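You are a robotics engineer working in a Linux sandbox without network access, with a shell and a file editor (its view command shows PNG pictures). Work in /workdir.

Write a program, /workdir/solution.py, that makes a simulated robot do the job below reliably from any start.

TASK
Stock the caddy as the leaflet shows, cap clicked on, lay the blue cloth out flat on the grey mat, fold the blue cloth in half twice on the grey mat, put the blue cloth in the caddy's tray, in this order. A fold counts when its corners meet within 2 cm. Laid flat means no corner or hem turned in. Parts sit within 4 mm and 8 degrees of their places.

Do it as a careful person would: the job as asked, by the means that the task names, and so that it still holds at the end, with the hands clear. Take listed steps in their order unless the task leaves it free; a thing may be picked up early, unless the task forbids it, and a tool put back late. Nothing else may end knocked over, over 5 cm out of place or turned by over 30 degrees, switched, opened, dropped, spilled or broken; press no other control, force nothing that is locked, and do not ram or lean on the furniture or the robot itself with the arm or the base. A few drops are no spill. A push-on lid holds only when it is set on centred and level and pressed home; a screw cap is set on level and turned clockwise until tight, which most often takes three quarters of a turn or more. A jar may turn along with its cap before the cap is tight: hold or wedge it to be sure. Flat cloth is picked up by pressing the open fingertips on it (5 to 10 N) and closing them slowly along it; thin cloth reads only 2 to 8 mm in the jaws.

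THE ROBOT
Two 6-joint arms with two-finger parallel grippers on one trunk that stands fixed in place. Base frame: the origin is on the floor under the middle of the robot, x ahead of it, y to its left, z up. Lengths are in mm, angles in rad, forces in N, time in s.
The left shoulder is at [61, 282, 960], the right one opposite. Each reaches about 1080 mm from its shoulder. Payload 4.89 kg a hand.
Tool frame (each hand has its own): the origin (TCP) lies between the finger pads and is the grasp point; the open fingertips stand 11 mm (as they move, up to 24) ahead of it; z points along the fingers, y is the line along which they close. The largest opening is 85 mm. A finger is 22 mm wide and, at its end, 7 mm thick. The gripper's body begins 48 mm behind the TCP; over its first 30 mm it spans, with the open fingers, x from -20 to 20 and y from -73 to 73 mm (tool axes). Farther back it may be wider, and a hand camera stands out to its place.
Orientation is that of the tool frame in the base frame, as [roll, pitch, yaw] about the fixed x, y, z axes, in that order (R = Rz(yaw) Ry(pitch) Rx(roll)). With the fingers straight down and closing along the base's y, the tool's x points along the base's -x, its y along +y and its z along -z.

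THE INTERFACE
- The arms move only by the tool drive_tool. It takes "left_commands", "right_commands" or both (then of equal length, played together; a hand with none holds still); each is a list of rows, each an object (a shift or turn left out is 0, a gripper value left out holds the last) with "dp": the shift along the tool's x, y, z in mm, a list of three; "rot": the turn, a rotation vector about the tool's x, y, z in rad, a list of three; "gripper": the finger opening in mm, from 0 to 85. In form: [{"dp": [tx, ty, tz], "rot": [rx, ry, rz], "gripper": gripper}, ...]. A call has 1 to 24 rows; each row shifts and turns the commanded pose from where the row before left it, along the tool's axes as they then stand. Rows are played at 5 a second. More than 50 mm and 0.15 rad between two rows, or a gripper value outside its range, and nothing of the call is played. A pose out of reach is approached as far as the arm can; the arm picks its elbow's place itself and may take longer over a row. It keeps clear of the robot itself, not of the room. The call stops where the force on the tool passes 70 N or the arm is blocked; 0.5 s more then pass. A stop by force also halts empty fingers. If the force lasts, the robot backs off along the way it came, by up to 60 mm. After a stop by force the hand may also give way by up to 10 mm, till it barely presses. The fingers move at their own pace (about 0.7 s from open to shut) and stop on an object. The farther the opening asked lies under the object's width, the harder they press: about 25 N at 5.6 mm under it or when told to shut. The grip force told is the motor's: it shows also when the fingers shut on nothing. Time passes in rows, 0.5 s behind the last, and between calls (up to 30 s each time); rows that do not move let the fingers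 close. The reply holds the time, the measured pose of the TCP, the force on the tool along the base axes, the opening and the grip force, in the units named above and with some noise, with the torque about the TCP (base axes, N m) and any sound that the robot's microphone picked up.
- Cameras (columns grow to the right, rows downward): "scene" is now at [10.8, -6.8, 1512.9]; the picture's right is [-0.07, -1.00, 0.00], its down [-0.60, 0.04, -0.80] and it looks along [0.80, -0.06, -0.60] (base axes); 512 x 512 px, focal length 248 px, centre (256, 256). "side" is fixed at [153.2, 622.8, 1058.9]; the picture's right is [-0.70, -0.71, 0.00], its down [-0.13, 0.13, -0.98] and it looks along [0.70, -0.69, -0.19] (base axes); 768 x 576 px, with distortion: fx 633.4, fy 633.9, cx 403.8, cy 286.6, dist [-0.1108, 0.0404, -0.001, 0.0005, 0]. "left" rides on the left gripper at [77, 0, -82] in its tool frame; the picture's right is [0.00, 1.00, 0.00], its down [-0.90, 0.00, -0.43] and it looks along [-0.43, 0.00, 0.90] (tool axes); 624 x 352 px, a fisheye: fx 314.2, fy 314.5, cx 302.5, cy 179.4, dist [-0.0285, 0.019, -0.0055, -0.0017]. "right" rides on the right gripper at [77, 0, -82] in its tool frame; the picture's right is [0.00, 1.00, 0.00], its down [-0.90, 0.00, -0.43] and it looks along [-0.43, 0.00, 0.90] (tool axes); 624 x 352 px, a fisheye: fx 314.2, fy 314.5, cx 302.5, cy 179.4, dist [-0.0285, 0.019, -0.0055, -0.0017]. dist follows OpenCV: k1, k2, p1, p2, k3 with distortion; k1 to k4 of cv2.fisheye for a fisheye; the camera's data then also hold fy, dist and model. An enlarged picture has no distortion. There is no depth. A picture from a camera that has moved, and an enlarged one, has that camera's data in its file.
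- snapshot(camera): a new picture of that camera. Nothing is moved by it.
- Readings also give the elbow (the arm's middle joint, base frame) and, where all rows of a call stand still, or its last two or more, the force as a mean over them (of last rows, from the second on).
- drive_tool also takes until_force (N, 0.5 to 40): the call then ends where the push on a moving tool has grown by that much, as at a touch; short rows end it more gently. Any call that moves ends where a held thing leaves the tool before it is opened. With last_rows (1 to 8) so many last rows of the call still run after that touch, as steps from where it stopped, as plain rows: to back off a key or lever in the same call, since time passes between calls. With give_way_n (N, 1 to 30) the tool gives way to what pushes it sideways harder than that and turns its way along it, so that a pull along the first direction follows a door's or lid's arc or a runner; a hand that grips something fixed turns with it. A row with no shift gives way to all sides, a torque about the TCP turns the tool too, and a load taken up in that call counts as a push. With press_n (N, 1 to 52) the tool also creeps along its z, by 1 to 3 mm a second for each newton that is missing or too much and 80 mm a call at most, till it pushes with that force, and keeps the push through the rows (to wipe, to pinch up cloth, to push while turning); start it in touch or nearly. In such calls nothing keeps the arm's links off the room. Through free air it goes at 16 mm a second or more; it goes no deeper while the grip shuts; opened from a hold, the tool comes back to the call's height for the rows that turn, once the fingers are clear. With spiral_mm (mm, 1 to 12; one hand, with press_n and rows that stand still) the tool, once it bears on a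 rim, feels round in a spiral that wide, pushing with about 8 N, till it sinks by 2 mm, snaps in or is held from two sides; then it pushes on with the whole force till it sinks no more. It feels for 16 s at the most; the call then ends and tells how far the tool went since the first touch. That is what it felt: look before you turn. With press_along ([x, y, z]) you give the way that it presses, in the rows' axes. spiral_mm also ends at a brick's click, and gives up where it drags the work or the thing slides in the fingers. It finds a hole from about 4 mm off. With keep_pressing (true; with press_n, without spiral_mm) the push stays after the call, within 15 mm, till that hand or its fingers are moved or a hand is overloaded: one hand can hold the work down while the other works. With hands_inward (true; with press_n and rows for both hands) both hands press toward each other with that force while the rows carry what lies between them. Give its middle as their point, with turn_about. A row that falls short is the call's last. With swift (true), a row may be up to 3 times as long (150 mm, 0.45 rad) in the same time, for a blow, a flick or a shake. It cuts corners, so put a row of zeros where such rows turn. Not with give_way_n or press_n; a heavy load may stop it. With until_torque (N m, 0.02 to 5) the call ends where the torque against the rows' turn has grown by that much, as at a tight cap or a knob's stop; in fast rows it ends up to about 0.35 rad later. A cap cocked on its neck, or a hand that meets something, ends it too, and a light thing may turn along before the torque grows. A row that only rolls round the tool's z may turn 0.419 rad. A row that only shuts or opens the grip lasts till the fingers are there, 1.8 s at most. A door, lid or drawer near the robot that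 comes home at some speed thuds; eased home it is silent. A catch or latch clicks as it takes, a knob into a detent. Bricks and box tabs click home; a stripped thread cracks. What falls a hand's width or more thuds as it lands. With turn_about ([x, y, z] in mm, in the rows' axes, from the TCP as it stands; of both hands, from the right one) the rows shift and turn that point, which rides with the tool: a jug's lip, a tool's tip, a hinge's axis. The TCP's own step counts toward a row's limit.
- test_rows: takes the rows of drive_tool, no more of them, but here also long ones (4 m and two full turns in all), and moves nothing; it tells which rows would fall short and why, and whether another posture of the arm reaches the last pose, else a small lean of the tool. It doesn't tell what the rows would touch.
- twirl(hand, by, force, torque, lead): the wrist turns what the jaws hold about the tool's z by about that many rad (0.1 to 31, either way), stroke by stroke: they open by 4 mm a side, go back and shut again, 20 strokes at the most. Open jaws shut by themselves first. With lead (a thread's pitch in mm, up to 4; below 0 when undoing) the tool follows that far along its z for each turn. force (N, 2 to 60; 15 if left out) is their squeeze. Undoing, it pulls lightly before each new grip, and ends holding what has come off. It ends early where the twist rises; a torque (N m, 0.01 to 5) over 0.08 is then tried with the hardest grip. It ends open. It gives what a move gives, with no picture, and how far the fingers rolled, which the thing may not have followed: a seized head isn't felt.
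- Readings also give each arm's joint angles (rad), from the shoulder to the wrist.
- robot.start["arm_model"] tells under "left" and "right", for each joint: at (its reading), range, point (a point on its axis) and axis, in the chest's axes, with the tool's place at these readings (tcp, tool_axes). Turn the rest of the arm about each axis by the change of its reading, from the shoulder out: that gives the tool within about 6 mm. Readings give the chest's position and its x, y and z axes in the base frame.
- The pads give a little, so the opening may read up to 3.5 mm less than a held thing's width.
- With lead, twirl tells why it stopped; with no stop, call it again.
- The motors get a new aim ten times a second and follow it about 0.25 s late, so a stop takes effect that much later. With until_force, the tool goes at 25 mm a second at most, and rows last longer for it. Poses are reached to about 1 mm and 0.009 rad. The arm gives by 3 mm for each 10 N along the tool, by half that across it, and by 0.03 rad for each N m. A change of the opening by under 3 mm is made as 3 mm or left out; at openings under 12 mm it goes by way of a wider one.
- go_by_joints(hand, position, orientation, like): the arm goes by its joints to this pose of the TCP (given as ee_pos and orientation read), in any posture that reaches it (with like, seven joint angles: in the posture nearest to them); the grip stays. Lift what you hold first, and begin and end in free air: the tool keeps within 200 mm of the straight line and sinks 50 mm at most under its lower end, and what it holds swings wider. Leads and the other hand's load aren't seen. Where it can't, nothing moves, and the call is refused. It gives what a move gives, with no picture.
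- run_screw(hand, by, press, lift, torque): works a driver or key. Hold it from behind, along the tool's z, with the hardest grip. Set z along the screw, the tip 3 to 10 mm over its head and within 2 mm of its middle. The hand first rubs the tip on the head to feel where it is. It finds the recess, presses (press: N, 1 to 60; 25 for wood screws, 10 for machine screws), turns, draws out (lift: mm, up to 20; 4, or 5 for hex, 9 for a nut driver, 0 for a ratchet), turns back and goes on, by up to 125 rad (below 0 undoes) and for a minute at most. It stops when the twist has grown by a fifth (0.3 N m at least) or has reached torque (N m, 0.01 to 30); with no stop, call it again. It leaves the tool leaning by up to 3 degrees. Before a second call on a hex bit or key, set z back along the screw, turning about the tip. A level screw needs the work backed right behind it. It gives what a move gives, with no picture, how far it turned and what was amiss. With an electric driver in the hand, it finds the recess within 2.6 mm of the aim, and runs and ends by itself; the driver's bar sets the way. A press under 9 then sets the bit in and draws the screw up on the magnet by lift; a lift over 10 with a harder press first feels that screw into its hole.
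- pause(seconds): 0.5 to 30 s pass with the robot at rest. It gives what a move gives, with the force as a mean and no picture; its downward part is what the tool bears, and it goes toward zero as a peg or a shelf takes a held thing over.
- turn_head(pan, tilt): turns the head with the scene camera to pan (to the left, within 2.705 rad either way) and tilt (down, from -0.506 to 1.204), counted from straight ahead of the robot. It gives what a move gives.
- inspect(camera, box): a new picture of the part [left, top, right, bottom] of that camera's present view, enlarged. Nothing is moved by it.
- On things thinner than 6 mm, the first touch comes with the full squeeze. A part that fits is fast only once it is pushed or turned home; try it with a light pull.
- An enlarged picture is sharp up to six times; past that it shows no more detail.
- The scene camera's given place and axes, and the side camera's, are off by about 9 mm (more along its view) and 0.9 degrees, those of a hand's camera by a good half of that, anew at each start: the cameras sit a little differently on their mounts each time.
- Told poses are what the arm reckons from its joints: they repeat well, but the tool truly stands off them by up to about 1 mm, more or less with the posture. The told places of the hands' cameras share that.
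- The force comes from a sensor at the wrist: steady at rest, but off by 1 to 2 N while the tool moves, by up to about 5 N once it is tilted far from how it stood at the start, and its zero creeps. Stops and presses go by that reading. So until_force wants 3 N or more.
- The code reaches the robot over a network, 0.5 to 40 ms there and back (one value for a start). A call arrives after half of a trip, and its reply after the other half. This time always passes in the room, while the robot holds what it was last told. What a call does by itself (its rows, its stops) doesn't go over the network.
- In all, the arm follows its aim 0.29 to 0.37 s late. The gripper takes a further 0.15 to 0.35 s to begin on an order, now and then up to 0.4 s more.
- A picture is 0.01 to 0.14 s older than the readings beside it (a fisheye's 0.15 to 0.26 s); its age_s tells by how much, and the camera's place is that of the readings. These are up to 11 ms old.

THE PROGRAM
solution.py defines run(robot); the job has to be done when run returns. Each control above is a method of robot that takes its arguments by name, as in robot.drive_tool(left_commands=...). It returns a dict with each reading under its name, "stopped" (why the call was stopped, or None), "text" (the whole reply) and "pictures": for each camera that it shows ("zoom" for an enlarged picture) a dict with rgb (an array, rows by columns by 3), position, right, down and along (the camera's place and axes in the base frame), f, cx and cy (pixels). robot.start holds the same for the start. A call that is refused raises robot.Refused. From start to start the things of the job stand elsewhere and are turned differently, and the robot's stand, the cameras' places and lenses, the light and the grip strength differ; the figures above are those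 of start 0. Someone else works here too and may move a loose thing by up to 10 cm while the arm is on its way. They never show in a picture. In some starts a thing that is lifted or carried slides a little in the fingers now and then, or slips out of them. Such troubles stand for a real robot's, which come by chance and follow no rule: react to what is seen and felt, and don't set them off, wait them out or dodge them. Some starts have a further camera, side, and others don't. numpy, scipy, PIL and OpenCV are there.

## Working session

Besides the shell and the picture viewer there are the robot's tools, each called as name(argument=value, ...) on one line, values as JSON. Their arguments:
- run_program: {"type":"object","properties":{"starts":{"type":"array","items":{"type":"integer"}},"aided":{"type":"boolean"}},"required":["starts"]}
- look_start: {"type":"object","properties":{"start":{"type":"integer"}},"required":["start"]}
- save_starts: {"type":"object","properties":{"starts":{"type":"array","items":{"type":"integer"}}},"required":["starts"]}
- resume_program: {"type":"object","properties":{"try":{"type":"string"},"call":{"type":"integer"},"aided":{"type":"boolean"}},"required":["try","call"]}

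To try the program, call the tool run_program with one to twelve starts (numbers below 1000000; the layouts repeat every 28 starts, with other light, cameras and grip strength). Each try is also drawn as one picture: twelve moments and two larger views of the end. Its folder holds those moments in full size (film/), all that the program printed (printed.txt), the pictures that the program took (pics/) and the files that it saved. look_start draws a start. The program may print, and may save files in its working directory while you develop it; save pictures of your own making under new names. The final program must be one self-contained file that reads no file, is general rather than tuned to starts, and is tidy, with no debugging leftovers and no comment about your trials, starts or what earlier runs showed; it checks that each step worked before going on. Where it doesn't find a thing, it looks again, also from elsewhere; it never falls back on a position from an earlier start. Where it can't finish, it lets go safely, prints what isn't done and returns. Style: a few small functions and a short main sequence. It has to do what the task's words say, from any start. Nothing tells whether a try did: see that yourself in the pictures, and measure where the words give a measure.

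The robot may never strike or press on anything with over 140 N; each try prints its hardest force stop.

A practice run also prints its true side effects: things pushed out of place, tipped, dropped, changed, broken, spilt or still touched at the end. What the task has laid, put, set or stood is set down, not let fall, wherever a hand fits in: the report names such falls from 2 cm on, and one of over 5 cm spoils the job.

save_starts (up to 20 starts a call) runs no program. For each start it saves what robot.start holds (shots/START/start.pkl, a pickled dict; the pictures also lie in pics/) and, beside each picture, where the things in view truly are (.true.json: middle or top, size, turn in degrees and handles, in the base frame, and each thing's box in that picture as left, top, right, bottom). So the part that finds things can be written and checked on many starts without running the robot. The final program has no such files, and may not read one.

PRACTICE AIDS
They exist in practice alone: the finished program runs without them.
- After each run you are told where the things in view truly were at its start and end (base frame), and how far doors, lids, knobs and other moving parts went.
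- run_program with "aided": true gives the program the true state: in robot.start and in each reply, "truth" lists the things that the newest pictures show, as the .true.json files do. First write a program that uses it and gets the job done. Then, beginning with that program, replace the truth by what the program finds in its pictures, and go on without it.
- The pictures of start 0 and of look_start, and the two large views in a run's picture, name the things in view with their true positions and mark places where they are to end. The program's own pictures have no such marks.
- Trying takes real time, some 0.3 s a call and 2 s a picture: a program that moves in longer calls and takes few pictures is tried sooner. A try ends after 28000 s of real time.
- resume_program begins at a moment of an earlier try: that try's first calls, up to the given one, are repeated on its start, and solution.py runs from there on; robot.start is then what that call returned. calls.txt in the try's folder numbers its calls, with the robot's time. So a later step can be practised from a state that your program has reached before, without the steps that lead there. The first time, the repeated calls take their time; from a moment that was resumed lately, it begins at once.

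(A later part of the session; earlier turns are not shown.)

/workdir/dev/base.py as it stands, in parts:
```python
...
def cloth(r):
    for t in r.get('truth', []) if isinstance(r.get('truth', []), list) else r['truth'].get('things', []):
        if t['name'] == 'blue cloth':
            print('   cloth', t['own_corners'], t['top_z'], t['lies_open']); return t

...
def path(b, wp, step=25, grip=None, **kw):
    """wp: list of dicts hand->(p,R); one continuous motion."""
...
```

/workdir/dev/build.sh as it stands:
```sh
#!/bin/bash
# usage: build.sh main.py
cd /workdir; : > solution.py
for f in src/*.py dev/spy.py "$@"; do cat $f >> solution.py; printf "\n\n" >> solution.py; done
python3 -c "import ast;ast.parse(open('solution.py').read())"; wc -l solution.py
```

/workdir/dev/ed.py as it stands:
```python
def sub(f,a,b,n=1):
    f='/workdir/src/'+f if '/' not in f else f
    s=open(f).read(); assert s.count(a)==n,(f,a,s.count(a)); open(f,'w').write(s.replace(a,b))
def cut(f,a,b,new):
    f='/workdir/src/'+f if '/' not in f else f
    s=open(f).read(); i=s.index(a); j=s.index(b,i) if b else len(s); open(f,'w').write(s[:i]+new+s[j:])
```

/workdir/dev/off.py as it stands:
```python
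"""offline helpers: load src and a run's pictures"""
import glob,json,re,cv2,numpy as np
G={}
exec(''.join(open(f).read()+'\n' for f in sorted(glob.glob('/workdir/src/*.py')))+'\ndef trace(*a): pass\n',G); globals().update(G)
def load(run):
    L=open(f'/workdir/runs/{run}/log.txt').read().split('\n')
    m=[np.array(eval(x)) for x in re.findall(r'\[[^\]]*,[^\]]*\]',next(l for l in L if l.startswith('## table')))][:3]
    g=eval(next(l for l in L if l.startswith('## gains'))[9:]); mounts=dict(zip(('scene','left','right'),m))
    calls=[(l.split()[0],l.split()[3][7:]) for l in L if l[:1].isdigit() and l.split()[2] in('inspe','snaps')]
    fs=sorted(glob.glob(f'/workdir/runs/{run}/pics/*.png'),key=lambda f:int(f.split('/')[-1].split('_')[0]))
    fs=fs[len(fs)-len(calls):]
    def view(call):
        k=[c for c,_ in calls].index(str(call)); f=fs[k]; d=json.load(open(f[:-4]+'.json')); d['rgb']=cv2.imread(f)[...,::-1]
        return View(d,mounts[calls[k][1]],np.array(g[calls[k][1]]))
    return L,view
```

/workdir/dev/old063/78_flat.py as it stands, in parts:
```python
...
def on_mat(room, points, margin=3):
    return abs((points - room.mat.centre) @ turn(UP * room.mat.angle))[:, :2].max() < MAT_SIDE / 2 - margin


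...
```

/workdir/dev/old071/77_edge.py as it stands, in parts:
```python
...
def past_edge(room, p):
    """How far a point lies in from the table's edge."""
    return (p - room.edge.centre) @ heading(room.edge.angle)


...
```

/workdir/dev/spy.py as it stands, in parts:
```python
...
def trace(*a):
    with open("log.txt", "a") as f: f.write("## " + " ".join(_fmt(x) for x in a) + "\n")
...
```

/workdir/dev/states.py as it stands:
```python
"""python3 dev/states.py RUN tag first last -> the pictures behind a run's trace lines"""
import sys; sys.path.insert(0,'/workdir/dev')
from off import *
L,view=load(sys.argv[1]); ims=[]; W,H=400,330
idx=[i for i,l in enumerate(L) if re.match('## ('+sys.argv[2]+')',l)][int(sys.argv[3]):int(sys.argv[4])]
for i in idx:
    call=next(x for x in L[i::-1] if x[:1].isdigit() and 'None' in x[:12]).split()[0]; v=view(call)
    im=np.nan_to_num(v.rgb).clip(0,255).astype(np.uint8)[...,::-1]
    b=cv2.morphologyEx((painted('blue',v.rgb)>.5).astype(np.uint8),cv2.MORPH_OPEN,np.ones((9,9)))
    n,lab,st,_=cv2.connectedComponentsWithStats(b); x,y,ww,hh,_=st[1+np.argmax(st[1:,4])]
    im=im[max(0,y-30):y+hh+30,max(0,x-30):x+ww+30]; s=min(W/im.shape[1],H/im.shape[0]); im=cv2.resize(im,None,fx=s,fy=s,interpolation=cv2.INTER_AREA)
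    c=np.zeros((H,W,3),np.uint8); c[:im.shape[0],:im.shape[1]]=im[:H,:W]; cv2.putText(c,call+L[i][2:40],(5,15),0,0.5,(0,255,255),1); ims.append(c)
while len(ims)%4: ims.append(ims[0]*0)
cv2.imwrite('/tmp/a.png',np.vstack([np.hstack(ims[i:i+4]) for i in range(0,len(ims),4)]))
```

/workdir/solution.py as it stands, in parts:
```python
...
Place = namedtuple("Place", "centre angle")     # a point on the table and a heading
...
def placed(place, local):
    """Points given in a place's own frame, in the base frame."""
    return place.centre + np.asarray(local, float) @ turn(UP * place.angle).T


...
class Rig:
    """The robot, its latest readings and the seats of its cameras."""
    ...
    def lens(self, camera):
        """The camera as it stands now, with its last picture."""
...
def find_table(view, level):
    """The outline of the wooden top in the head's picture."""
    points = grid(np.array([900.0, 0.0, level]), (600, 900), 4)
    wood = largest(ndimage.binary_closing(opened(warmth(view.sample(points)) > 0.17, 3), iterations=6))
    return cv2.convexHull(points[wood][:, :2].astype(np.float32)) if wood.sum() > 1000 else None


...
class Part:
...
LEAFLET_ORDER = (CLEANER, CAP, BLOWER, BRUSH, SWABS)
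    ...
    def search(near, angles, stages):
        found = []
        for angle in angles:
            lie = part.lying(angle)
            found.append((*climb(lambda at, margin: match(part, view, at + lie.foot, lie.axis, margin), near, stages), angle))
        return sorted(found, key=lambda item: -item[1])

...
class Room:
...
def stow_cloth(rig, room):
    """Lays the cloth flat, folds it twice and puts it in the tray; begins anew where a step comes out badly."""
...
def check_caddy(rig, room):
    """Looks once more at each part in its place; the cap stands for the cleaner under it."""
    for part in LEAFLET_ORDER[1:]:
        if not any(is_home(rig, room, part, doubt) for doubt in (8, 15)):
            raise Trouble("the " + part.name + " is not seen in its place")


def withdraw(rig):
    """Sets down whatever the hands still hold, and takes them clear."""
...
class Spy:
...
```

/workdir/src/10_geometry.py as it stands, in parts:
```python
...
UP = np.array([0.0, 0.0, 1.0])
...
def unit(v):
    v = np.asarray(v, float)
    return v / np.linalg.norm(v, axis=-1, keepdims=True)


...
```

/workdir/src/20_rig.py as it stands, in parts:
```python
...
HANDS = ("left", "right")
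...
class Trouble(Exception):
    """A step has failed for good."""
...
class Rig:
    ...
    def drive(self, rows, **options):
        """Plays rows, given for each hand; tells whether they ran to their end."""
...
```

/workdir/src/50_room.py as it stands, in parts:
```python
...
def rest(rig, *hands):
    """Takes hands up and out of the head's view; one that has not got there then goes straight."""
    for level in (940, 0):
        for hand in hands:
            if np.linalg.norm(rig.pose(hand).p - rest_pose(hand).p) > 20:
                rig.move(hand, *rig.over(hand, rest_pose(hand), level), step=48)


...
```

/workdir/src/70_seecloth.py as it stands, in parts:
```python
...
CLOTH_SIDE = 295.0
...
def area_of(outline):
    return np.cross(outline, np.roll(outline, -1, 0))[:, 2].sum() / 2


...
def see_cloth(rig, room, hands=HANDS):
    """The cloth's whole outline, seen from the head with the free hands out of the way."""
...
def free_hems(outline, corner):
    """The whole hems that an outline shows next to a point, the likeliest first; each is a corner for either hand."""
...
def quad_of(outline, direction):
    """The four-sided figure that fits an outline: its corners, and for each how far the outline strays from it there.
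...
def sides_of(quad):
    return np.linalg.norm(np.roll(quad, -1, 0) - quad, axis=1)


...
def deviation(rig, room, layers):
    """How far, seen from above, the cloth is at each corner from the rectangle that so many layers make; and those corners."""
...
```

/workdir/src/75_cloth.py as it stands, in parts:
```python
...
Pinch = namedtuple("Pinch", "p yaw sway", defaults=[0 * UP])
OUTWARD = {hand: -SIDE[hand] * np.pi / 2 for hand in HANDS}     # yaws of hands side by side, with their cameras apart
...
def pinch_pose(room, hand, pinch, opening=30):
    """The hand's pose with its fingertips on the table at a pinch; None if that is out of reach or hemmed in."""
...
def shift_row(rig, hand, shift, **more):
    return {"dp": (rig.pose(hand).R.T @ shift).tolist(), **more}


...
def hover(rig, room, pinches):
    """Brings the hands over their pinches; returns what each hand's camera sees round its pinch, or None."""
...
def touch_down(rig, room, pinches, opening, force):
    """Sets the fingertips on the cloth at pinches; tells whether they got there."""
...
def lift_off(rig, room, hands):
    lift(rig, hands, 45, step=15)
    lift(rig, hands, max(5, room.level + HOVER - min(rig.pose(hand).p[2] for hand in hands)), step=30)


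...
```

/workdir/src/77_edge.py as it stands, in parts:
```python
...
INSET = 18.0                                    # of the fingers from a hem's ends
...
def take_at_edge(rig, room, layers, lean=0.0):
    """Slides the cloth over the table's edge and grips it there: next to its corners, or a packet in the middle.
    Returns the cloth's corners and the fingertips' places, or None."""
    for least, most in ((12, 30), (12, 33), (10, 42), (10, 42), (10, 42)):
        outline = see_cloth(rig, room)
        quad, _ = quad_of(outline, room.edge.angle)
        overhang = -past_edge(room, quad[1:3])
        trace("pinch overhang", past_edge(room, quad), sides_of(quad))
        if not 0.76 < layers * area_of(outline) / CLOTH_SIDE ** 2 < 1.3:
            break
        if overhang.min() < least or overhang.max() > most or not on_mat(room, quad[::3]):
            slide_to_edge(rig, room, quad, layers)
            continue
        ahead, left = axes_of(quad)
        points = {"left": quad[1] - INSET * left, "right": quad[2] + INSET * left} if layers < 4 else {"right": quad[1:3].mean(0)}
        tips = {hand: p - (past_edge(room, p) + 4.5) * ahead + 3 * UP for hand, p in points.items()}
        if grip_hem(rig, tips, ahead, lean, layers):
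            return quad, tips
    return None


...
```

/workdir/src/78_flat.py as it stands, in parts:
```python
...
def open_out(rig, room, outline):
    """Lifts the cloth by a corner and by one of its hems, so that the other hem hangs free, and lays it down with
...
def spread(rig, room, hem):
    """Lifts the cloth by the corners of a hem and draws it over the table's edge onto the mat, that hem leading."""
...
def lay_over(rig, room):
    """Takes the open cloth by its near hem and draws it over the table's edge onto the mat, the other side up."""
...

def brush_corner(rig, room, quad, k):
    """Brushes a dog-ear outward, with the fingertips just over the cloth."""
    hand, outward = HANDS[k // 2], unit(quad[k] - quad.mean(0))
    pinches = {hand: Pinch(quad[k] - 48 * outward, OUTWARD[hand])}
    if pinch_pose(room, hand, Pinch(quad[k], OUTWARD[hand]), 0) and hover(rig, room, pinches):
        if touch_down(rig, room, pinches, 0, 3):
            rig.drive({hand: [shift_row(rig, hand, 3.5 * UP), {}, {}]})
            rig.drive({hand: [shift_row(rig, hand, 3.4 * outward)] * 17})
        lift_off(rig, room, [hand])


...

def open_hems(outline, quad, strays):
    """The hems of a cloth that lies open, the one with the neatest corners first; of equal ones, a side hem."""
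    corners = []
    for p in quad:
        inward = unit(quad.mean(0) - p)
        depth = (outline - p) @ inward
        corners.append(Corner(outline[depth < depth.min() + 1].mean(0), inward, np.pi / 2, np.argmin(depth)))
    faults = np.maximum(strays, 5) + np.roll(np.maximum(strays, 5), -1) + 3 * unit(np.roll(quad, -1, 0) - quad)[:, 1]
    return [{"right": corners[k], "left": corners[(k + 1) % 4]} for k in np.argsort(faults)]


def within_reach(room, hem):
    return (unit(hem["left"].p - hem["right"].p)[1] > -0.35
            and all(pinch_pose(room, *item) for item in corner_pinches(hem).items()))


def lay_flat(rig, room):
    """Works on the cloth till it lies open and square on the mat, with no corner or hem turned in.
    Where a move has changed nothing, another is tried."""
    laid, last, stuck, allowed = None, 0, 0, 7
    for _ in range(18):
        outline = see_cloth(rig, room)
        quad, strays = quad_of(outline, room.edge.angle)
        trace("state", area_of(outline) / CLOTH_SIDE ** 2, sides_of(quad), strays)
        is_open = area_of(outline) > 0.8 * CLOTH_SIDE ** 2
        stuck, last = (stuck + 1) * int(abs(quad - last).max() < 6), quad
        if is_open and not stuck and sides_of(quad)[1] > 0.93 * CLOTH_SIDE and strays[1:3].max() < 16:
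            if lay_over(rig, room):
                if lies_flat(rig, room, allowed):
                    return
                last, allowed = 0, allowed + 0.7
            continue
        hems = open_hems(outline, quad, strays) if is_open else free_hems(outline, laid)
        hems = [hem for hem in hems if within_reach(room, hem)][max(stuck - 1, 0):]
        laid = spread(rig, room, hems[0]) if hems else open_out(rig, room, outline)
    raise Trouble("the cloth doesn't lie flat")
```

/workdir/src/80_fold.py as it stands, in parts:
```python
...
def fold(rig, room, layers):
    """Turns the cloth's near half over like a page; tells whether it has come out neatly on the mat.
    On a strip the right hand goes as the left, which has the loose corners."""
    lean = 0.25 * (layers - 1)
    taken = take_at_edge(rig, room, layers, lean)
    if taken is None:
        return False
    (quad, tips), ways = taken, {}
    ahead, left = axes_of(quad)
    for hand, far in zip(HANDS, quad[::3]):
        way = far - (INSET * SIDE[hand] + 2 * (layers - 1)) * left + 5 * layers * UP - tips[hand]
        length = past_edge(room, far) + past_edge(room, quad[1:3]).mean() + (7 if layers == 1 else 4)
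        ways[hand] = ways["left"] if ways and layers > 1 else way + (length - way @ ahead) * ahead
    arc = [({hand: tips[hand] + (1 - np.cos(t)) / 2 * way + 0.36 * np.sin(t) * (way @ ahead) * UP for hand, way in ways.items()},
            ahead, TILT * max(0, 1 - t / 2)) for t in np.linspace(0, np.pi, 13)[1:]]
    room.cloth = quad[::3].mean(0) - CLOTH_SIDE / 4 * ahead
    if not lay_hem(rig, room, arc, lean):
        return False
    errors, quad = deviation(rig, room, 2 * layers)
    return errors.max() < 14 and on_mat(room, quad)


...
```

View /tmp/a.png

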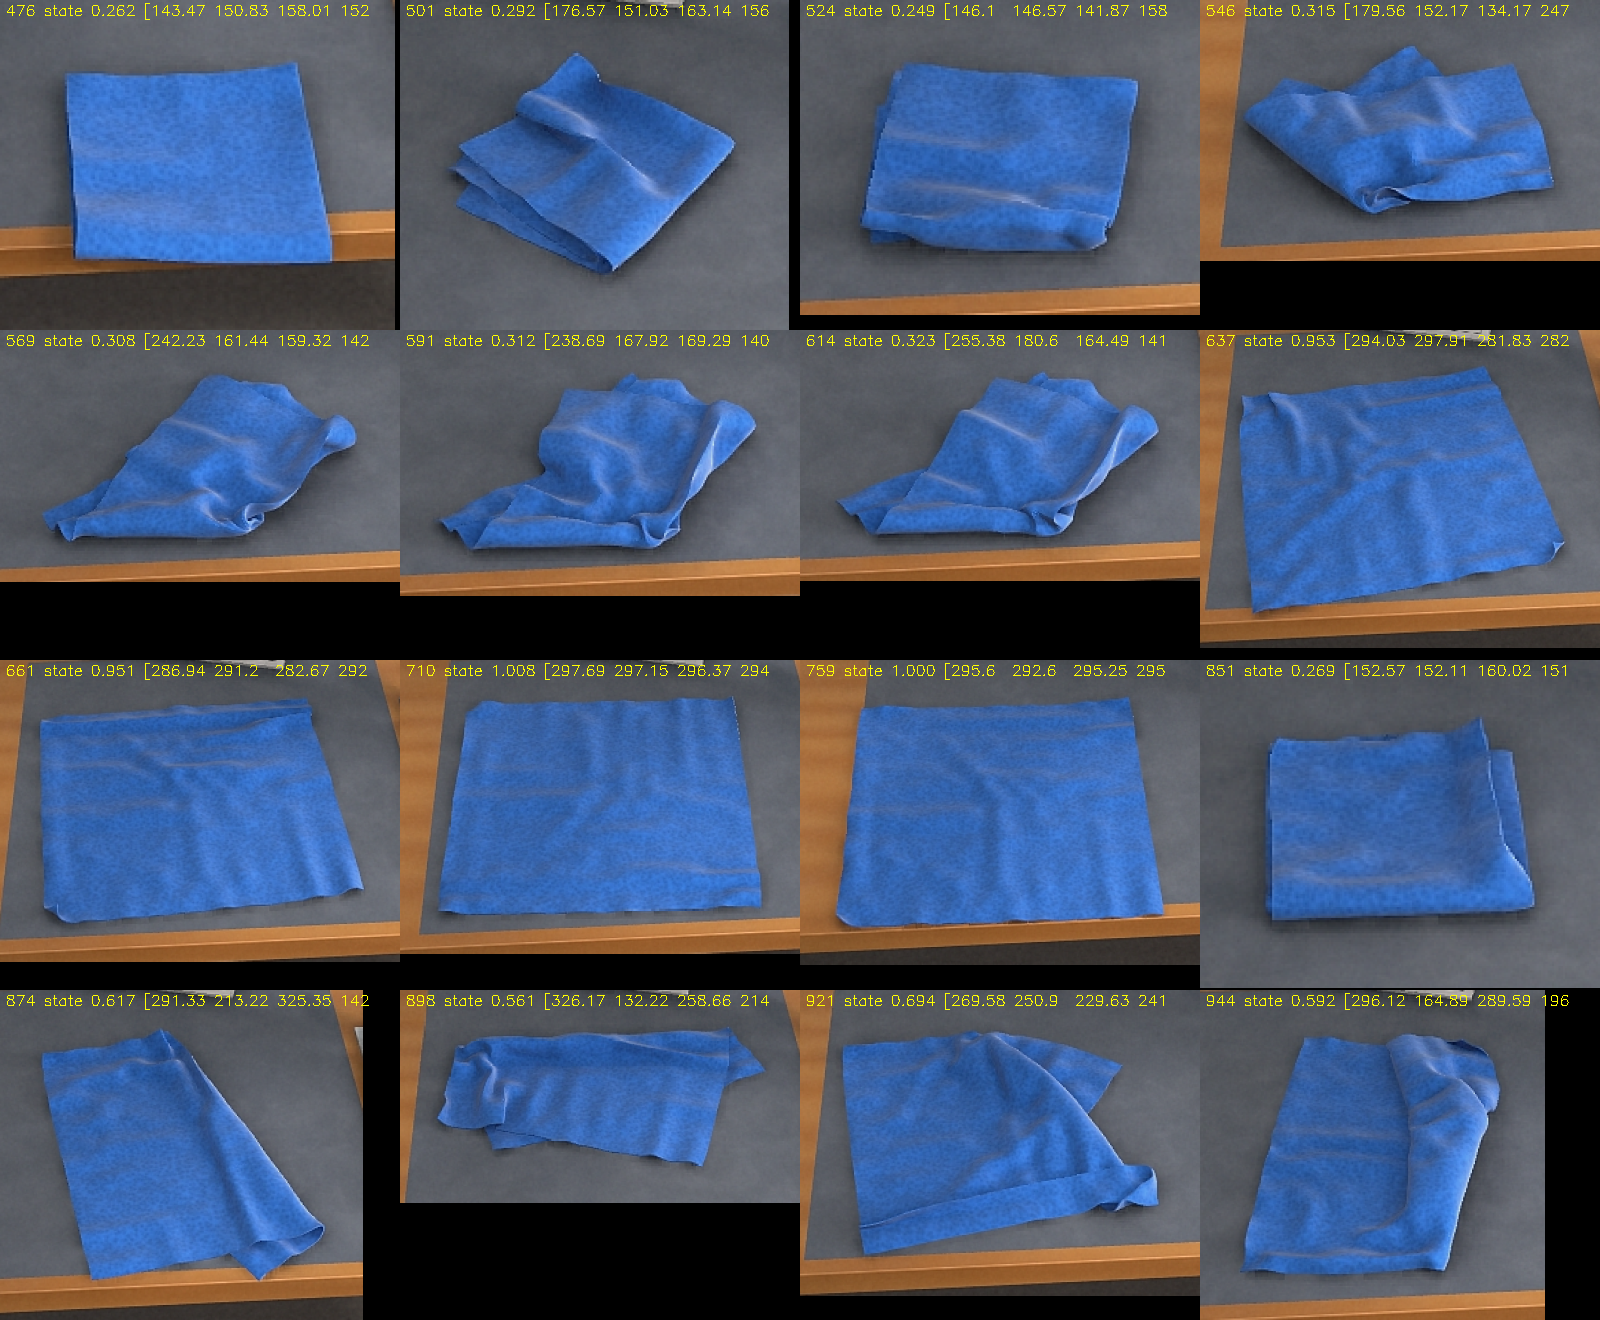

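```bash
cd /workdir; grep -n "" runs/089_start411/log.txt | awk -F: '/## gaps 4 1.054/{print last} /T blue/{last=$0}'; grep -n "out of reach" runs/089_start4{09,11}/log.txt | cut -c1-330 | awk 'NR%2' | head; python3 dev/states.py 089_start411 state 18 26;  grep -n "" runs/089_start411/log.txt | awk -F: '/## state 0.9[4-8]/{print last; print prev} /T blue/{last=$0} {prev=$0}' | tail -22 | cut -c1-200
```

```text
1333:      T blue cloth [[822.0, -38.0, 745.0], [[886.0, 31.0, 742.0], [886.0, 32.0, 744.0], [901.0, 32.0, 744.0], [891.0, 27.0, 757.0]], 0.27, 764.0]
runs/089_start409/log.txt:736:451 893.6 drive right=18 left=18 l[720.7, 143.4, 891.8] F[1.1, 1.1, -1.2] w70.8 g0.0 r[898.9, 105.5, 888.0] F[-1.0, -0.8, -2.4] w70.4 g0.1 !!  |  {'left hand out of reach, approached as far as the arm can': 'row 15 (row 15: the arm would meet the other arm; short by 5.0 mm and 0.0 rad)'}
runs/089_start409/log.txt:790:485 966.4 drive right=18 left=18 l[726.6, 144.7, 890.8] F[1.0, 0.8, -1.0] w70.4 g0.1 r[886.7, 106.2, 891.7] F[-0.7, -0.5, -2.4] w70.4 g0.2 !!  |  {'right hand out of reach, approached as far as the arm can': 'row 15 (row 15: the arm would meet the other arm; short by 9.0 mm and 0.0 rad)'}
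runs/089_start409/log.txt:855:526 1053.8 drive right=18 left=18 l[731.4, 155.6, 896.3] F[0.4, 0.5, -0.9] w70.0 g0.0 r[876.5, 108.1, 891.1] F[-1.2, -1.1, -2.1] w70.4 g0.1 !!  |  {'left hand out of reach, approached as far as the arm can': 'row 15 (row 15: the arm would meet the other arm; short by 13.0 mm and 0.017 rad)', 'right 
runs/089_start409/log.txt:912:561 1130.5 drive right=18 left=18 l[746.8, 152.3, 892.2] F[0.7, 0.8, -0.4] w70.8 g0.1 r[886.7, 88.4, 892.6] F[-1.4, -1.0, -2.7] w70.8 g0.1 !!  |  {'left hand out of reach, approached as far as the arm can': 'row 15 (row 15: the arm would meet the other arm; short by 9.0 mm and 0.017 rad)', 'right ha
runs/089_start411/log.txt:1691:1047 2160.5 drive right=19 left=19 l[863.9, -74.8, 915.4] F[1.2, -1.7, -1.4] w70.0 g0.1 r[653.1, -194.4, 913.0] F[0.9, -0.5, 1.3] w70.0 g0.0 !! stopped in row 16 (left hand): the arm was blocked (arm near the other arm); the commanded pose is now the mea |  {'left hand out of reach, approached as f
runs/089_start411/log.txt:1746:1082 2239.3 drive right=19 left=19 l[896.5, -137.6, 893.1] F[0.3, -0.6, -1.3] w70.8 g0.0 r[652.8, -150.4, 889.6] F[-0.8, -0.3, 0.3] w70.8 g0.1 !!  |  {'left hand out of reach, approached as far as the arm can': 'row 16 (row 16: the arm would meet the other arm; short by 7.0 mm and 0.0 rad)', 'stops
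runs/089_start411/log.txt:1849:1144 2371.1 drive right=4 left=4 l[876.0, -80.6, 827.2] F[0.1, -0.7, -1.3] w30.0 g0.0 r[651.5, -72.1, 828.9] F[0.0, -0.3, 0.4] w30.0 g0.1 !!  |  {'left hand out of reach, approached as far as the arm can': 'row 1 (row 1: the arm would meet the other arm; short by 16.0 mm and 0.0 rad)', 'right hand 
1550:      T blue cloth [[783.0, -20.0, 743.0], [[644.0, 131.0, 741.0], [665.0, -135.0, 760.0], [923.0, -162.0, 741.0], [931.0, 121.0, 741.0]], 0.93, 763.0]
1554:968 None inspe camera=scene box=[195, 236, 313, 311]
1592:      T blue cloth [[780.0, -27.0, 742.0], [[926.0, 117.0, 741.0], [662.0, 91.0, 761.0], [635.0, -176.0, 742.0], [925.0, -165.0, 741.0]], 0.93, 761.0]
1596:992 None inspe camera=scene box=[195, 236, 313, 311]
1635:      T blue cloth [[784.0, -21.0, 742.0], [[637.0, 124.0, 741.0], [667.0, -139.0, 761.0], [922.0, -165.0, 741.0], [924.0, 117.0, 742.0]], 0.94, 761.0]
1639:1016 None inspe camera=scene box=[195, 236, 313, 311]
1677:      T blue cloth [[791.0, -29.0, 742.0], [[923.0, 123.0, 741.0], [668.0, 82.0, 759.0], [654.0, -182.0, 742.0], [938.0, -167.0, 741.0]], 0.95, 759.0]
1681:1040 None inspe camera=scene box=[195, 236, 313, 311]
1677:      T blue cloth [[791.0, -29.0, 742.0], [[923.0, 123.0, 741.0], [668.0, 82.0, 759.0], [654.0, -182.0, 742.0], [938.0, -167.0, 741.0]], 0.95, 759.0]
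1689:1046 None inspe camera=scene box=[196, 236, 313, 311]
1677:      T blue cloth [[791.0, -29.0, 742.0], [[923.0, 123.0, 741.0], [668.0, 82.0, 759.0], [654.0, -182.0, 742.0], [938.0, -167.0, 741.0]], 0.95, 759.0]
1697:1052 None inspe camera=scene box=[196, 236, 313, 311]
1732:      T blue cloth [[790.0, -27.0, 742.0], [[932.0, 125.0, 741.0], [669.0, 86.0, 759.0], [648.0, -176.0, 742.0], [935.0, -169.0, 742.0]], 0.97, 759.0]
1736:1075 None inspe camera=scene box=[195, 236, 313, 311]
1732:      T blue cloth [[790.0, -27.0, 742.0], [[932.0, 125.0, 741.0], [669.0, 86.0, 759.0], [648.0, -176.0, 742.0], [935.0, -169.0, 742.0]], 0.97, 759.0]
1744:1081 None inspe camera=scene box=[195, 236, 313, 311]
1732:      T blue cloth [[790.0, -27.0, 742.0], [[932.0, 125.0, 741.0], [669.0, 86.0, 759.0], [648.0, -176.0, 742.0], [935.0, -169.0, 742.0]], 0.97, 759.0]
1752:1087 None inspe camera=scene box=[195, 236, 313, 311]
1788:      T blue cloth [[793.0, -29.0, 742.0], [[933.0, 125.0, 741.0], [671.0, 83.0, 759.0], [654.0, -181.0, 742.0], [936.0, -163.0, 741.0]], 0.95, 761.0]
1792:1110 None inspe camera=scene box=[195, 236, 313, 311]
1788:      T blue cloth [[793.0, -29.0, 742.0], [[933.0, 125.0, 741.0], [671.0, 83.0, 759.0], [654.0, -181.0, 742.0], [936.0, -163.0, 741.0]], 0.95, 761.0]
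1800:1116 None inspe camera=scene box=[195, 237, 313, 311]
```

View /tmp/a.png

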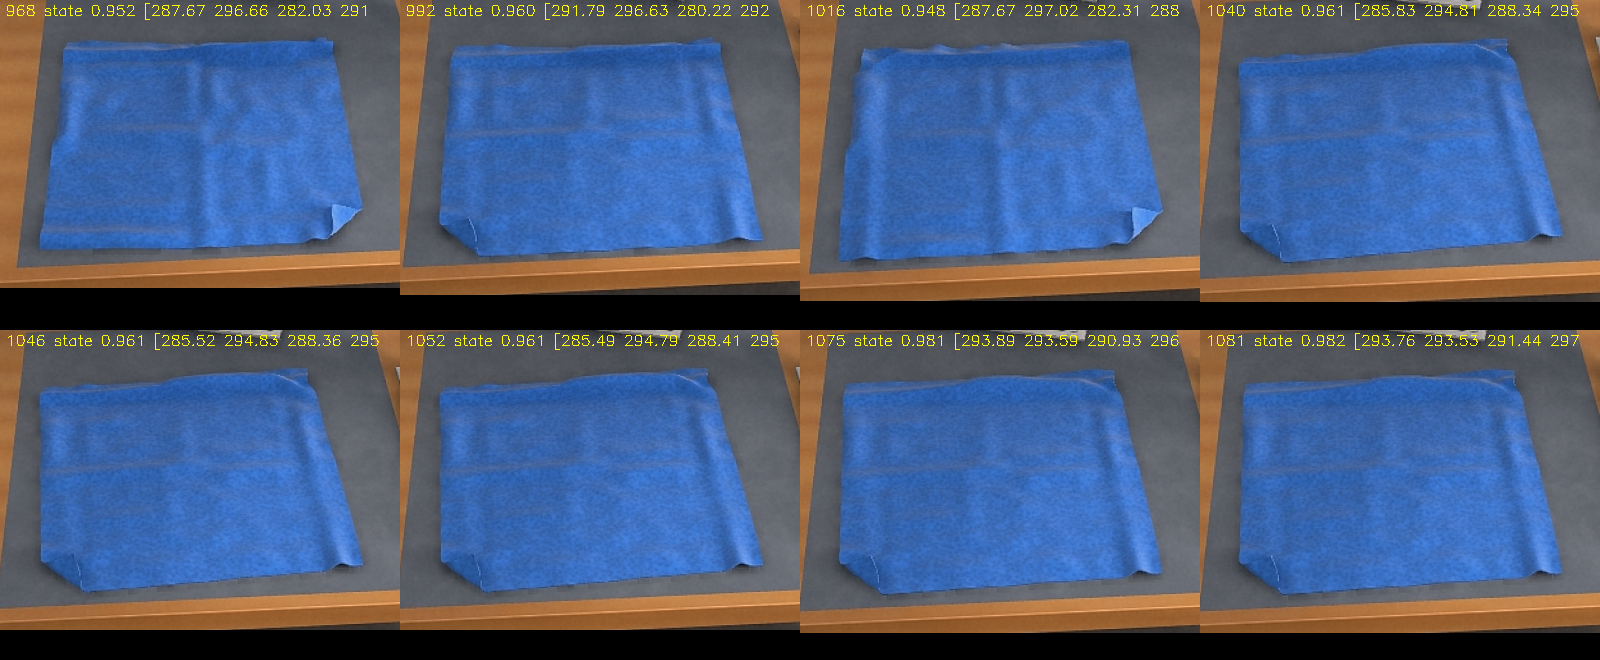

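```bash
cd /workdir; python3 - <<'E'
import sys; sys.path.insert(0,'dev')
from ed import *
cut('src/78_flat.py','def brush_corner','def open_hems','''def brush_corners(rig, room, quad, depths):
    """Brushes dog-ears of given depths outward, with the fingertips just over the cloth."""
    for k in np.flatnonzero(depths):
        hand, outward, reach = HANDS[k // 2], unit(quad[k] - quad.mean(0)), max(48, 2 * depths[k] + 20)
        pinches = {hand: Pinch(quad[k] - reach * outward, OUTWARD[hand])}
        rest(rig, HANDS[1 - k // 2])
        if pinch_pose(room, hand, Pinch(quad[k] - 12 * outward, OUTWARD[hand]), 0) and hover(rig, room, pinches):
            if touch_down(rig, room, pinches, 0, 3):
                rig.drive({hand: [shift_row(rig, hand, 3.5 * UP), {}, {}]})
                rig.drive({hand: [shift_row(rig, hand, 3.4 * outward)] * int(3 + reach / 3.4)})
            lift_off(rig, room, [hand])


def lies_flat(rig, room, allowed):
    """Tells whether the cloth lies square on the mat, once its dog-ears have been brushed out."""
    errors, quad = deviation(rig, room, 1)
    if 6.5 < errors.max() < 40:
        brush_corners(rig, room, quad, errors * (errors > 6.5))
        errors, quad = deviation(rig, room, 1)
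    return errors.max() < allowed and on_mat(room, quad)


''')
cut('src/78_flat.py','def lay_flat',None,'''def lay_flat(rig, room):
    """Works on the cloth till it lies open and square on the mat, with no corner or hem turned in.
    Where a move changes nothing, or spreading it doesn't straighten its near hem, another move is tried."""
    laid, last, stuck, spreads, share, allowed = None, 0, 0, 0, 0, 7
    for _ in range(30):
        outline = see_cloth(rig, room)
        quad, strays = quad_of(outline, room.edge.angle)
        trace("state", area_of(outline) / CLOTH_SIDE ** 2, sides_of(quad), strays)
        before, share = share, area_of(outline) / CLOTH_SIDE ** 2
        stuck, last = (stuck + 1) * int(abs(quad - last).max() < 6), quad
        if laid is not None and abs(share - before) < 0.04:
            room.tried.append(laid)
        near_hem_is_fit = sides_of(quad)[1] > 0.93 * CLOTH_SIDE and strays[1:3].max() < (40 if spreads else 16)
        if share > 0.8 and near_hem_is_fit and not stuck:
            brush_corners(rig, room, quad, strays * (strays >= 16) * [0, 1, 1, 0])
            if lay_over(rig, room):
                if lies_flat(rig, room, allowed):
                    return
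                last, spreads, allowed = 0, 0, min(allowed + 0.7, 11)
            continue
        hems = open_hems(outline, quad, strays) if share > 0.8 else free_hems(outline, laid)
        hems = [hem for hem in hems if within_reach(room, hem) and spreads < 4][max(stuck - 1, 0):]
        spreads = (spreads + 1) * (share > 0.8 and bool(hems))
        laid = spread(rig, room, hems[0]) if hems else open_out(rig, room, outline)
    raise Trouble("the cloth doesn't lie flat")
''')
sub('src/77_edge.py','''    for least, most in ((12, 30), (12, 33), (10, 42), (10, 42), (10, 42)):
        outline = see_cloth(rig, room)
        quad, _ = quad_of(outline, room.edge.angle)
        overhang = -past_edge(room, quad[1:3])
''','''    for least, most in [(12, 30), (12, 33)] + [(10, 42)] * (2 + layers):
        outline = see_cloth(rig, room)
        quad, strays = quad_of(outline, room.edge.angle)
        overhang = -past_edge(room, quad[1:3] if layers < 4 else quad[1:3].mean(0))
''')
sub('src/77_edge.py','''        points = {"left": quad[1] - INSET * left, "right": quad[2] + INSET * left} if layers < 4 else {"right": quad[1:3].mean(0)}
''','''        insets = INSET + 1.4 * np.maximum(strays - 16, 0) * (layers == 1)
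        points = {"left": quad[1] - insets[1] * left, "right": quad[2] + insets[2] * left}
        points = points if layers < 4 else {"right": quad[1:3].mean(0)}
''')
sub('src/80_fold.py','return errors.max() < 14 and on_mat','return errors.max() < 12 + 2 * layers and on_mat')
E
cat dev/res.py; grep -n "## state" -B1 runs/089_start409/log.txt | sed -n 16,20p; cat dev/f1.py
```

```text
"""python3 dev/res.py RUN main.py -> builds solution.py with restore() for that run"""
import sys,re,subprocess
import numpy as np
run,main=sys.argv[1:3]
L=open(f'/workdir/runs/{run}/log.txt').read().split('\n')
tab=next(l for l in L if l.startswith('## table'))
m=[eval(x) for x in re.findall(r'\[[^\]]*,[^\]]*\]',tab)][:3]
g=next(l for l in L if l.startswith('## gains'))[9:]
def place(l):
    a=re.search(r'\(\[([^\]]*)\], ([-\d.]+)\)',l); return [float(x) for x in a[1].split()],float(a[2])
mats=[place(l) for l in L if l.startswith('## calib')]
mat=(np.mean([x[0] for x in mats],0).tolist(),float(np.mean([x[1] for x in mats])))
cad=[place(l) for l in L if l.startswith('## caddy') and float(l.split()[-1])>0.6][-1]
code=f'''
def restore(robot):
    spy = Spy(robot)
    spy.start = dict(robot.start); spy.start["pictures"] = {{c: robot.snapshot(camera=c)["pictures"][c] for c in ("scene", "left", "right")}}
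    rig = Rig(spy)
    rig.mounts = dict(zip(("scene", "left", "right"), map(np.array, {m})))
    rig.gains = {{k: np.array(v) for k, v in {g}.items()}}
    room = Room(Place(np.array({mat[0]}), {mat[1]}), find_table(rig.lens("scene"), {mat[0][2]}), None)
    room.edge = Place(placed(room.mat, (-215, 0, 0)), room.mat.angle)
    room.caddy = Place(np.array({cad[0]}), {cad[1]})
    trace("table", *{m}); trace("gains", {g})
    trace("calib", room.mat); trace("caddy", room.caddy, 1.0)
    return rig, room
'''
open('/tmp/_res.py','w').write(code+open(main).read())
subprocess.run(['bash','/workdir/dev/build.sh','/tmp/_res.py'])
652-404 None inspe camera=scene box=[185, 235, 318, 318]
653:## state 0.852 [222.71 298.82 292.83 284.94] [10.73 11.17 20.6   7.87]
--
693-427 None inspe camera=scene box=[185, 235, 318, 318]
694:## state 0.852 [222.4  298.   294.46 288.67] [11.15 10.52 19.63  6.69]
"""fold-1 pinch places against the true middles"""
import sys,re
import numpy as np
for run in sys.argv[1:]:
    L=open(f'/workdir/runs/{run}/log.txt').read().split('\n')
    g=[i for i,l in enumerate(L) if l.startswith('## gaps')]
    if not g: continue
    s=max(i for i,l in enumerate(L[:g[0]]) if l.startswith('## state'))
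    def T(i): 
        l=next(l for l in L[i::-1] if l.startswith('      T blue')); return np.array(eval(l[l.index('[['):])[1])
    p=[i for i in range(s,g[0]) if 'press_n=7' in L[i]]
    c=T(s); out=[]
    for i in (p[0],p[1]):
        for h in 'lr':
            m=re.search(r' %s(\[[^\]]*\]) F'%h,L[i])
            if not m: continue
            x=np.array(eval(m[1])); k=np.argsort(c[:,1])[2:] if h=='l' else np.argsort(c[:,1])[:2]
            a,b=c[k][np.argsort(c[k][:,0])]; u=(b-a)/np.linalg.norm(b-a)
            out.append(f'{h} off {(x-(a+b)/2)[:2]@u[:2]:+.1f} (len {np.linalg.norm(b-a):.0f})')
    c1=T(p[1]+1); e=T(g[0])
    print(run,out[:2]); 
    for h,k in (('l',np.argsort(c[:,1])[2:]),('r',np.argsort(c[:,1])[:2])):
        n,f=k[np.argsort(c[k][:,0])]
        print('    ',h,'moved in pinch: near',(c1[n]-c[n])[:2],'far',(c1[f]-c[f])[:2],' end far-near',(e[f]-e[n]))
```

```bash
cd /workdir; python3 - <<'E'
import sys; sys.path.insert(0,'dev')
from ed import *
sub('src/78_flat.py','''        if share > 0.8 and near_hem_is_fit and not stuck:
            brush_corners(rig, room, quad, strays * (strays >= 16) * [0, 1, 1, 0])
            if lay_over(rig, room):
                if lies_flat(rig, room, allowed):
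                    return
                last, spreads, allowed = 0, 0, min(allowed + 0.7, 11)
            continue
''','''        if share > 0.8 and near_hem_is_fit and (spreads or not stuck):
            brush_corners(rig, room, quad, strays * (strays >= 16) * [0, 1, 1, 0])
            if lay_over(rig, room):
                if lies_flat(rig, room, allowed):
                    return
                last, allowed = 0, min(allowed + 0.7, 11)
            spreads = 0
            continue
''')
E
cat > dev/res2.py <<'E'
"""python3 dev/res2.py main.py RUN:CALL ... -> builds solution.py with restore() for these moments"""
import sys,re,subprocess
import numpy as np
def place(l):
    a=re.search(r'\(\[([^\]]*)\], ([-\d.]+)\)',l); return [float(x) for x in a[1].split()],float(a[2])
D={}
for arg in sys.argv[2:]:
    run,call=arg.split(':')
    L=open(f'/workdir/runs/{run}/log.txt').read().split('\n')
    m=[eval(x) for x in re.findall(r'\[[^\]]*,[^\]]*\]',next(l for l in L if l.startswith('## table')))][:3]
    g=eval(next(l for l in L if l.startswith('## gains'))[9:])
    mats=[place(l) for l in L if l.startswith('## calib')]
    mat=(np.mean([x[0] for x in mats],0).tolist(),float(np.mean([x[1] for x in mats])))
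    cad=[place(l) for l in L if l.startswith('## caddy') and float(l.split()[-1])>0.6][-1]
    t=float(next(l for l in L if l.startswith(call+' ')).split()[1]); D[t]=(m,g,mat,cad)
code=f'''
def restore(robot):
    D = {D}
    m, g, mat, cad = D[min(D, key=lambda t: abs(t - robot.start["time_s"]))]
    spy = Spy(robot)
    spy.start = dict(robot.start); spy.start["pictures"] = {{c: robot.snapshot(camera=c)["pictures"][c] for c in ("scene", "left", "right")}}
    rig = Rig(spy)
    rig.mounts = dict(zip(("scene", "left", "right"), map(np.array, m)))
    rig.gains = {{k: np.array(v) for k, v in g.items()}}
    room = Room(Place(np.array(mat[0]), mat[1]), find_table(rig.lens("scene"), mat[0][2]), None)
    room.edge = Place(placed(room.mat, (-215, 0, 0)), room.mat.angle)
    room.caddy = Place(np.array(cad[0]), cad[1])
    trace("table", *m); trace("gains", g)
    trace("calib", room.mat); trace("caddy", room.caddy, 1.0)
    return rig, room
'''
open('/tmp/_res.py','w').write(code+open(sys.argv[1]).read())
subprocess.run(['bash','/workdir/dev/build.sh','/tmp/_res.py'])
E
cat > /tmp/m1.py <<'E'
def run(robot):
    rig, room = restore(robot)
    room.seated = list(LEAFLET_ORDER)
    try:
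        stow_cloth(rig, room)
        check_caddy(rig, room)
    except Trouble as t:
        print("TROUBLE", t)
    withdraw(rig)
E
grep -E "^(402|403) " runs/089_start409/log.txt | cut -c1-100; grep -E "^(966|967) " runs/089_start411/log.txt | cut -c1-100; grep -E "^(448|449|450|451) " runs/089_start106/log.txt | cut -c1-100; tail -3 runs/089_start407/log.txt | cut -c1-100; python3 dev/res2.py /tmp/m1.py 089_start409:403 089_start411:967 089_start407:440
```

```text
402 780.9 drive left=14 l[599.7, 481.4, 1098.7] F[-0.1, 0.3, -0.7] w33.6 g0.1
403 784.4 drive right=14 r[598.3, -478.8, 1099.0] F[-0.6, -0.4, 0.3] w33.6 g0.0
966 1990.1 drive left=15 l[598.5, 480.0, 1099.7] F[0.0, -1.2, -0.9] w34.0 g0.0
967 1993.7 drive right=15 r[599.2, -480.8, 1098.7] F[0.7, -0.9, 0.6] w34.4 g0.0
448 858.7 drive left=3 right=3 l[573.1, 24.6, 748.1] F[3.2, 4.3, 2.9] w67.5 g0.0 r[573.0, -96.5, 748
449 860.5 drive left=6 right=6 l[600.5, 24.5, 749.4] F[3.2, 4.4, 1.7] w67.5 g0.0 r[600.1, -97.6, 749
450 861.7 drive left=3 right=3 l[600.6, 23.8, 748.4] F[3.2, 4.3, 2.2] w67.5 g0.0 r[600.9, -97.6, 748
451 864.4 drive left=10 right=10 l[583.6, 25.8, 751.3] F[3.9, 4.1, 4.5] w2.4 g33.1 r[583.8, -99.0, 7
439 None inspe camera=right box=[225, 99, 378, 262]
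## home swab tube [-0.75 -2.75  0.  ] 0.531
440 835.1 drive right=14 r[600.3, -481.6, 1100.7] F[0.2, 0.5, -0.4] w69.9 g0.1
1917 solution.py
```

resume_program(try="089_start409", call=403, aided=true)

```text
start 409: the program ran to its end; ended at 1083 s after 149 calls; force stops 0; side effects: none; picture: runs/090_start409/film.png
truly, at the start (base frame, mm): screen cleaner middle [840.0, 335.0, 786.0], turned -57.0 degrees; dust blower middle [1006.0, 187.0, 796.0], turned -88.0 degrees; lens brush middle [917.0, 214.0, 787.0], turned -105.0 degrees; swab tube middle [864.0, 236.0, 781.0], turned -101.0 degrees; sprayer cap middle [919.0, 164.0, 753.0], turned -65.0 degrees; blue cloth middle [756.0, 256.0, 757.0], its own corners [[801.0, 354.0, 741.0], [755.0, 279.0, 741.0], [644.0, 172.0, 741.0], [820.0, 243.0, 741.0]], 21% lying open; grey mat top [825.0, -50.0, 740.0], turned -90.0 degrees; caddy's tray top [775.0, -372.0, 744.0], turned -90.0 degrees; screen care caddy middle [800.0, -372.0, 753.0], turned -90.0 degrees
truly, at the end (base frame, mm): screen cleaner middle [909.0, -290.0, 790.0], turned -56.0 degrees; dust blower middle [909.0, -353.0, 800.0], turned -88.0 degrees; lens brush middle [910.0, -409.0, 791.0], turned -105.0 degrees; swab tube middle [909.0, -459.0, 785.0], turned -101.0 degrees; sprayer cap middle [909.0, -290.0, 829.0], turned -65.0 degrees; blue cloth middle [774.0, -376.0, 748.0], its own corners [[846.0, -311.0, 748.0], [839.0, -309.0, 761.0], [846.0, -305.0, 755.0], [847.0, -303.0, 751.0]], 26% lying open; grey mat top [825.0, -50.0, 740.0], turned -90.0 degrees; caddy's tray top [775.0, -372.0, 744.0], turned -90.0 degrees; screen care caddy middle [800.0, -372.0, 753.0], turned -90.0 degrees
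```

resume_program(try="089_start407", call=440, aided=true)

```text
start 407: the program ran to its end; ended at 1358 s after 247 calls; force stops 0; side effects: none; picture: runs/091_start407/film.png
truly, at the start (base frame, mm): screen cleaner middle [866.0, 301.0, 786.0], turned -108.0 degrees; dust blower middle [1015.0, 248.0, 796.0], turned -104.0 degrees; lens brush middle [935.0, 163.0, 787.0], turned -90.0 degrees; swab tube middle [852.0, 244.0, 781.0], turned -81.0 degrees; sprayer cap middle [862.0, 166.0, 753.0], turned -72.0 degrees; blue cloth middle [756.0, 256.0, 757.0], its own corners [[801.0, 354.0, 741.0], [755.0, 279.0, 741.0], [644.0, 172.0, 741.0], [820.0, 243.0, 741.0]], 21% lying open; grey mat top [825.0, -50.0, 740.0], turned -90.0 degrees; caddy's tray top [775.0, -372.0, 744.0], turned -90.0 degrees; screen care caddy middle [800.0, -372.0, 753.0], turned -90.0 degrees
truly, at the end (base frame, mm): screen cleaner middle [911.0, -291.0, 790.0], turned -108.0 degrees; dust blower middle [910.0, -353.0, 800.0], turned -88.0 degrees; lens brush middle [910.0, -409.0, 791.0], turned -90.0 degrees; swab tube middle [910.0, -459.0, 785.0], turned -81.0 degrees; sprayer cap middle [911.0, -291.0, 829.0], turned -73.0 degrees; blue cloth middle [779.0, -379.0, 749.0], its own corners [[852.0, -309.0, 746.0], [849.0, -308.0, 753.0], [853.0, -314.0, 745.0], [847.0, -308.0, 745.0]], 25% lying open; grey mat top [825.0, -50.0, 740.0], turned -90.0 degrees; caddy's tray top [776.0, -372.0, 744.0], turned -90.0 degrees; screen care caddy middle [801.0, -372.0, 753.0], turned -90.0 degrees
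```

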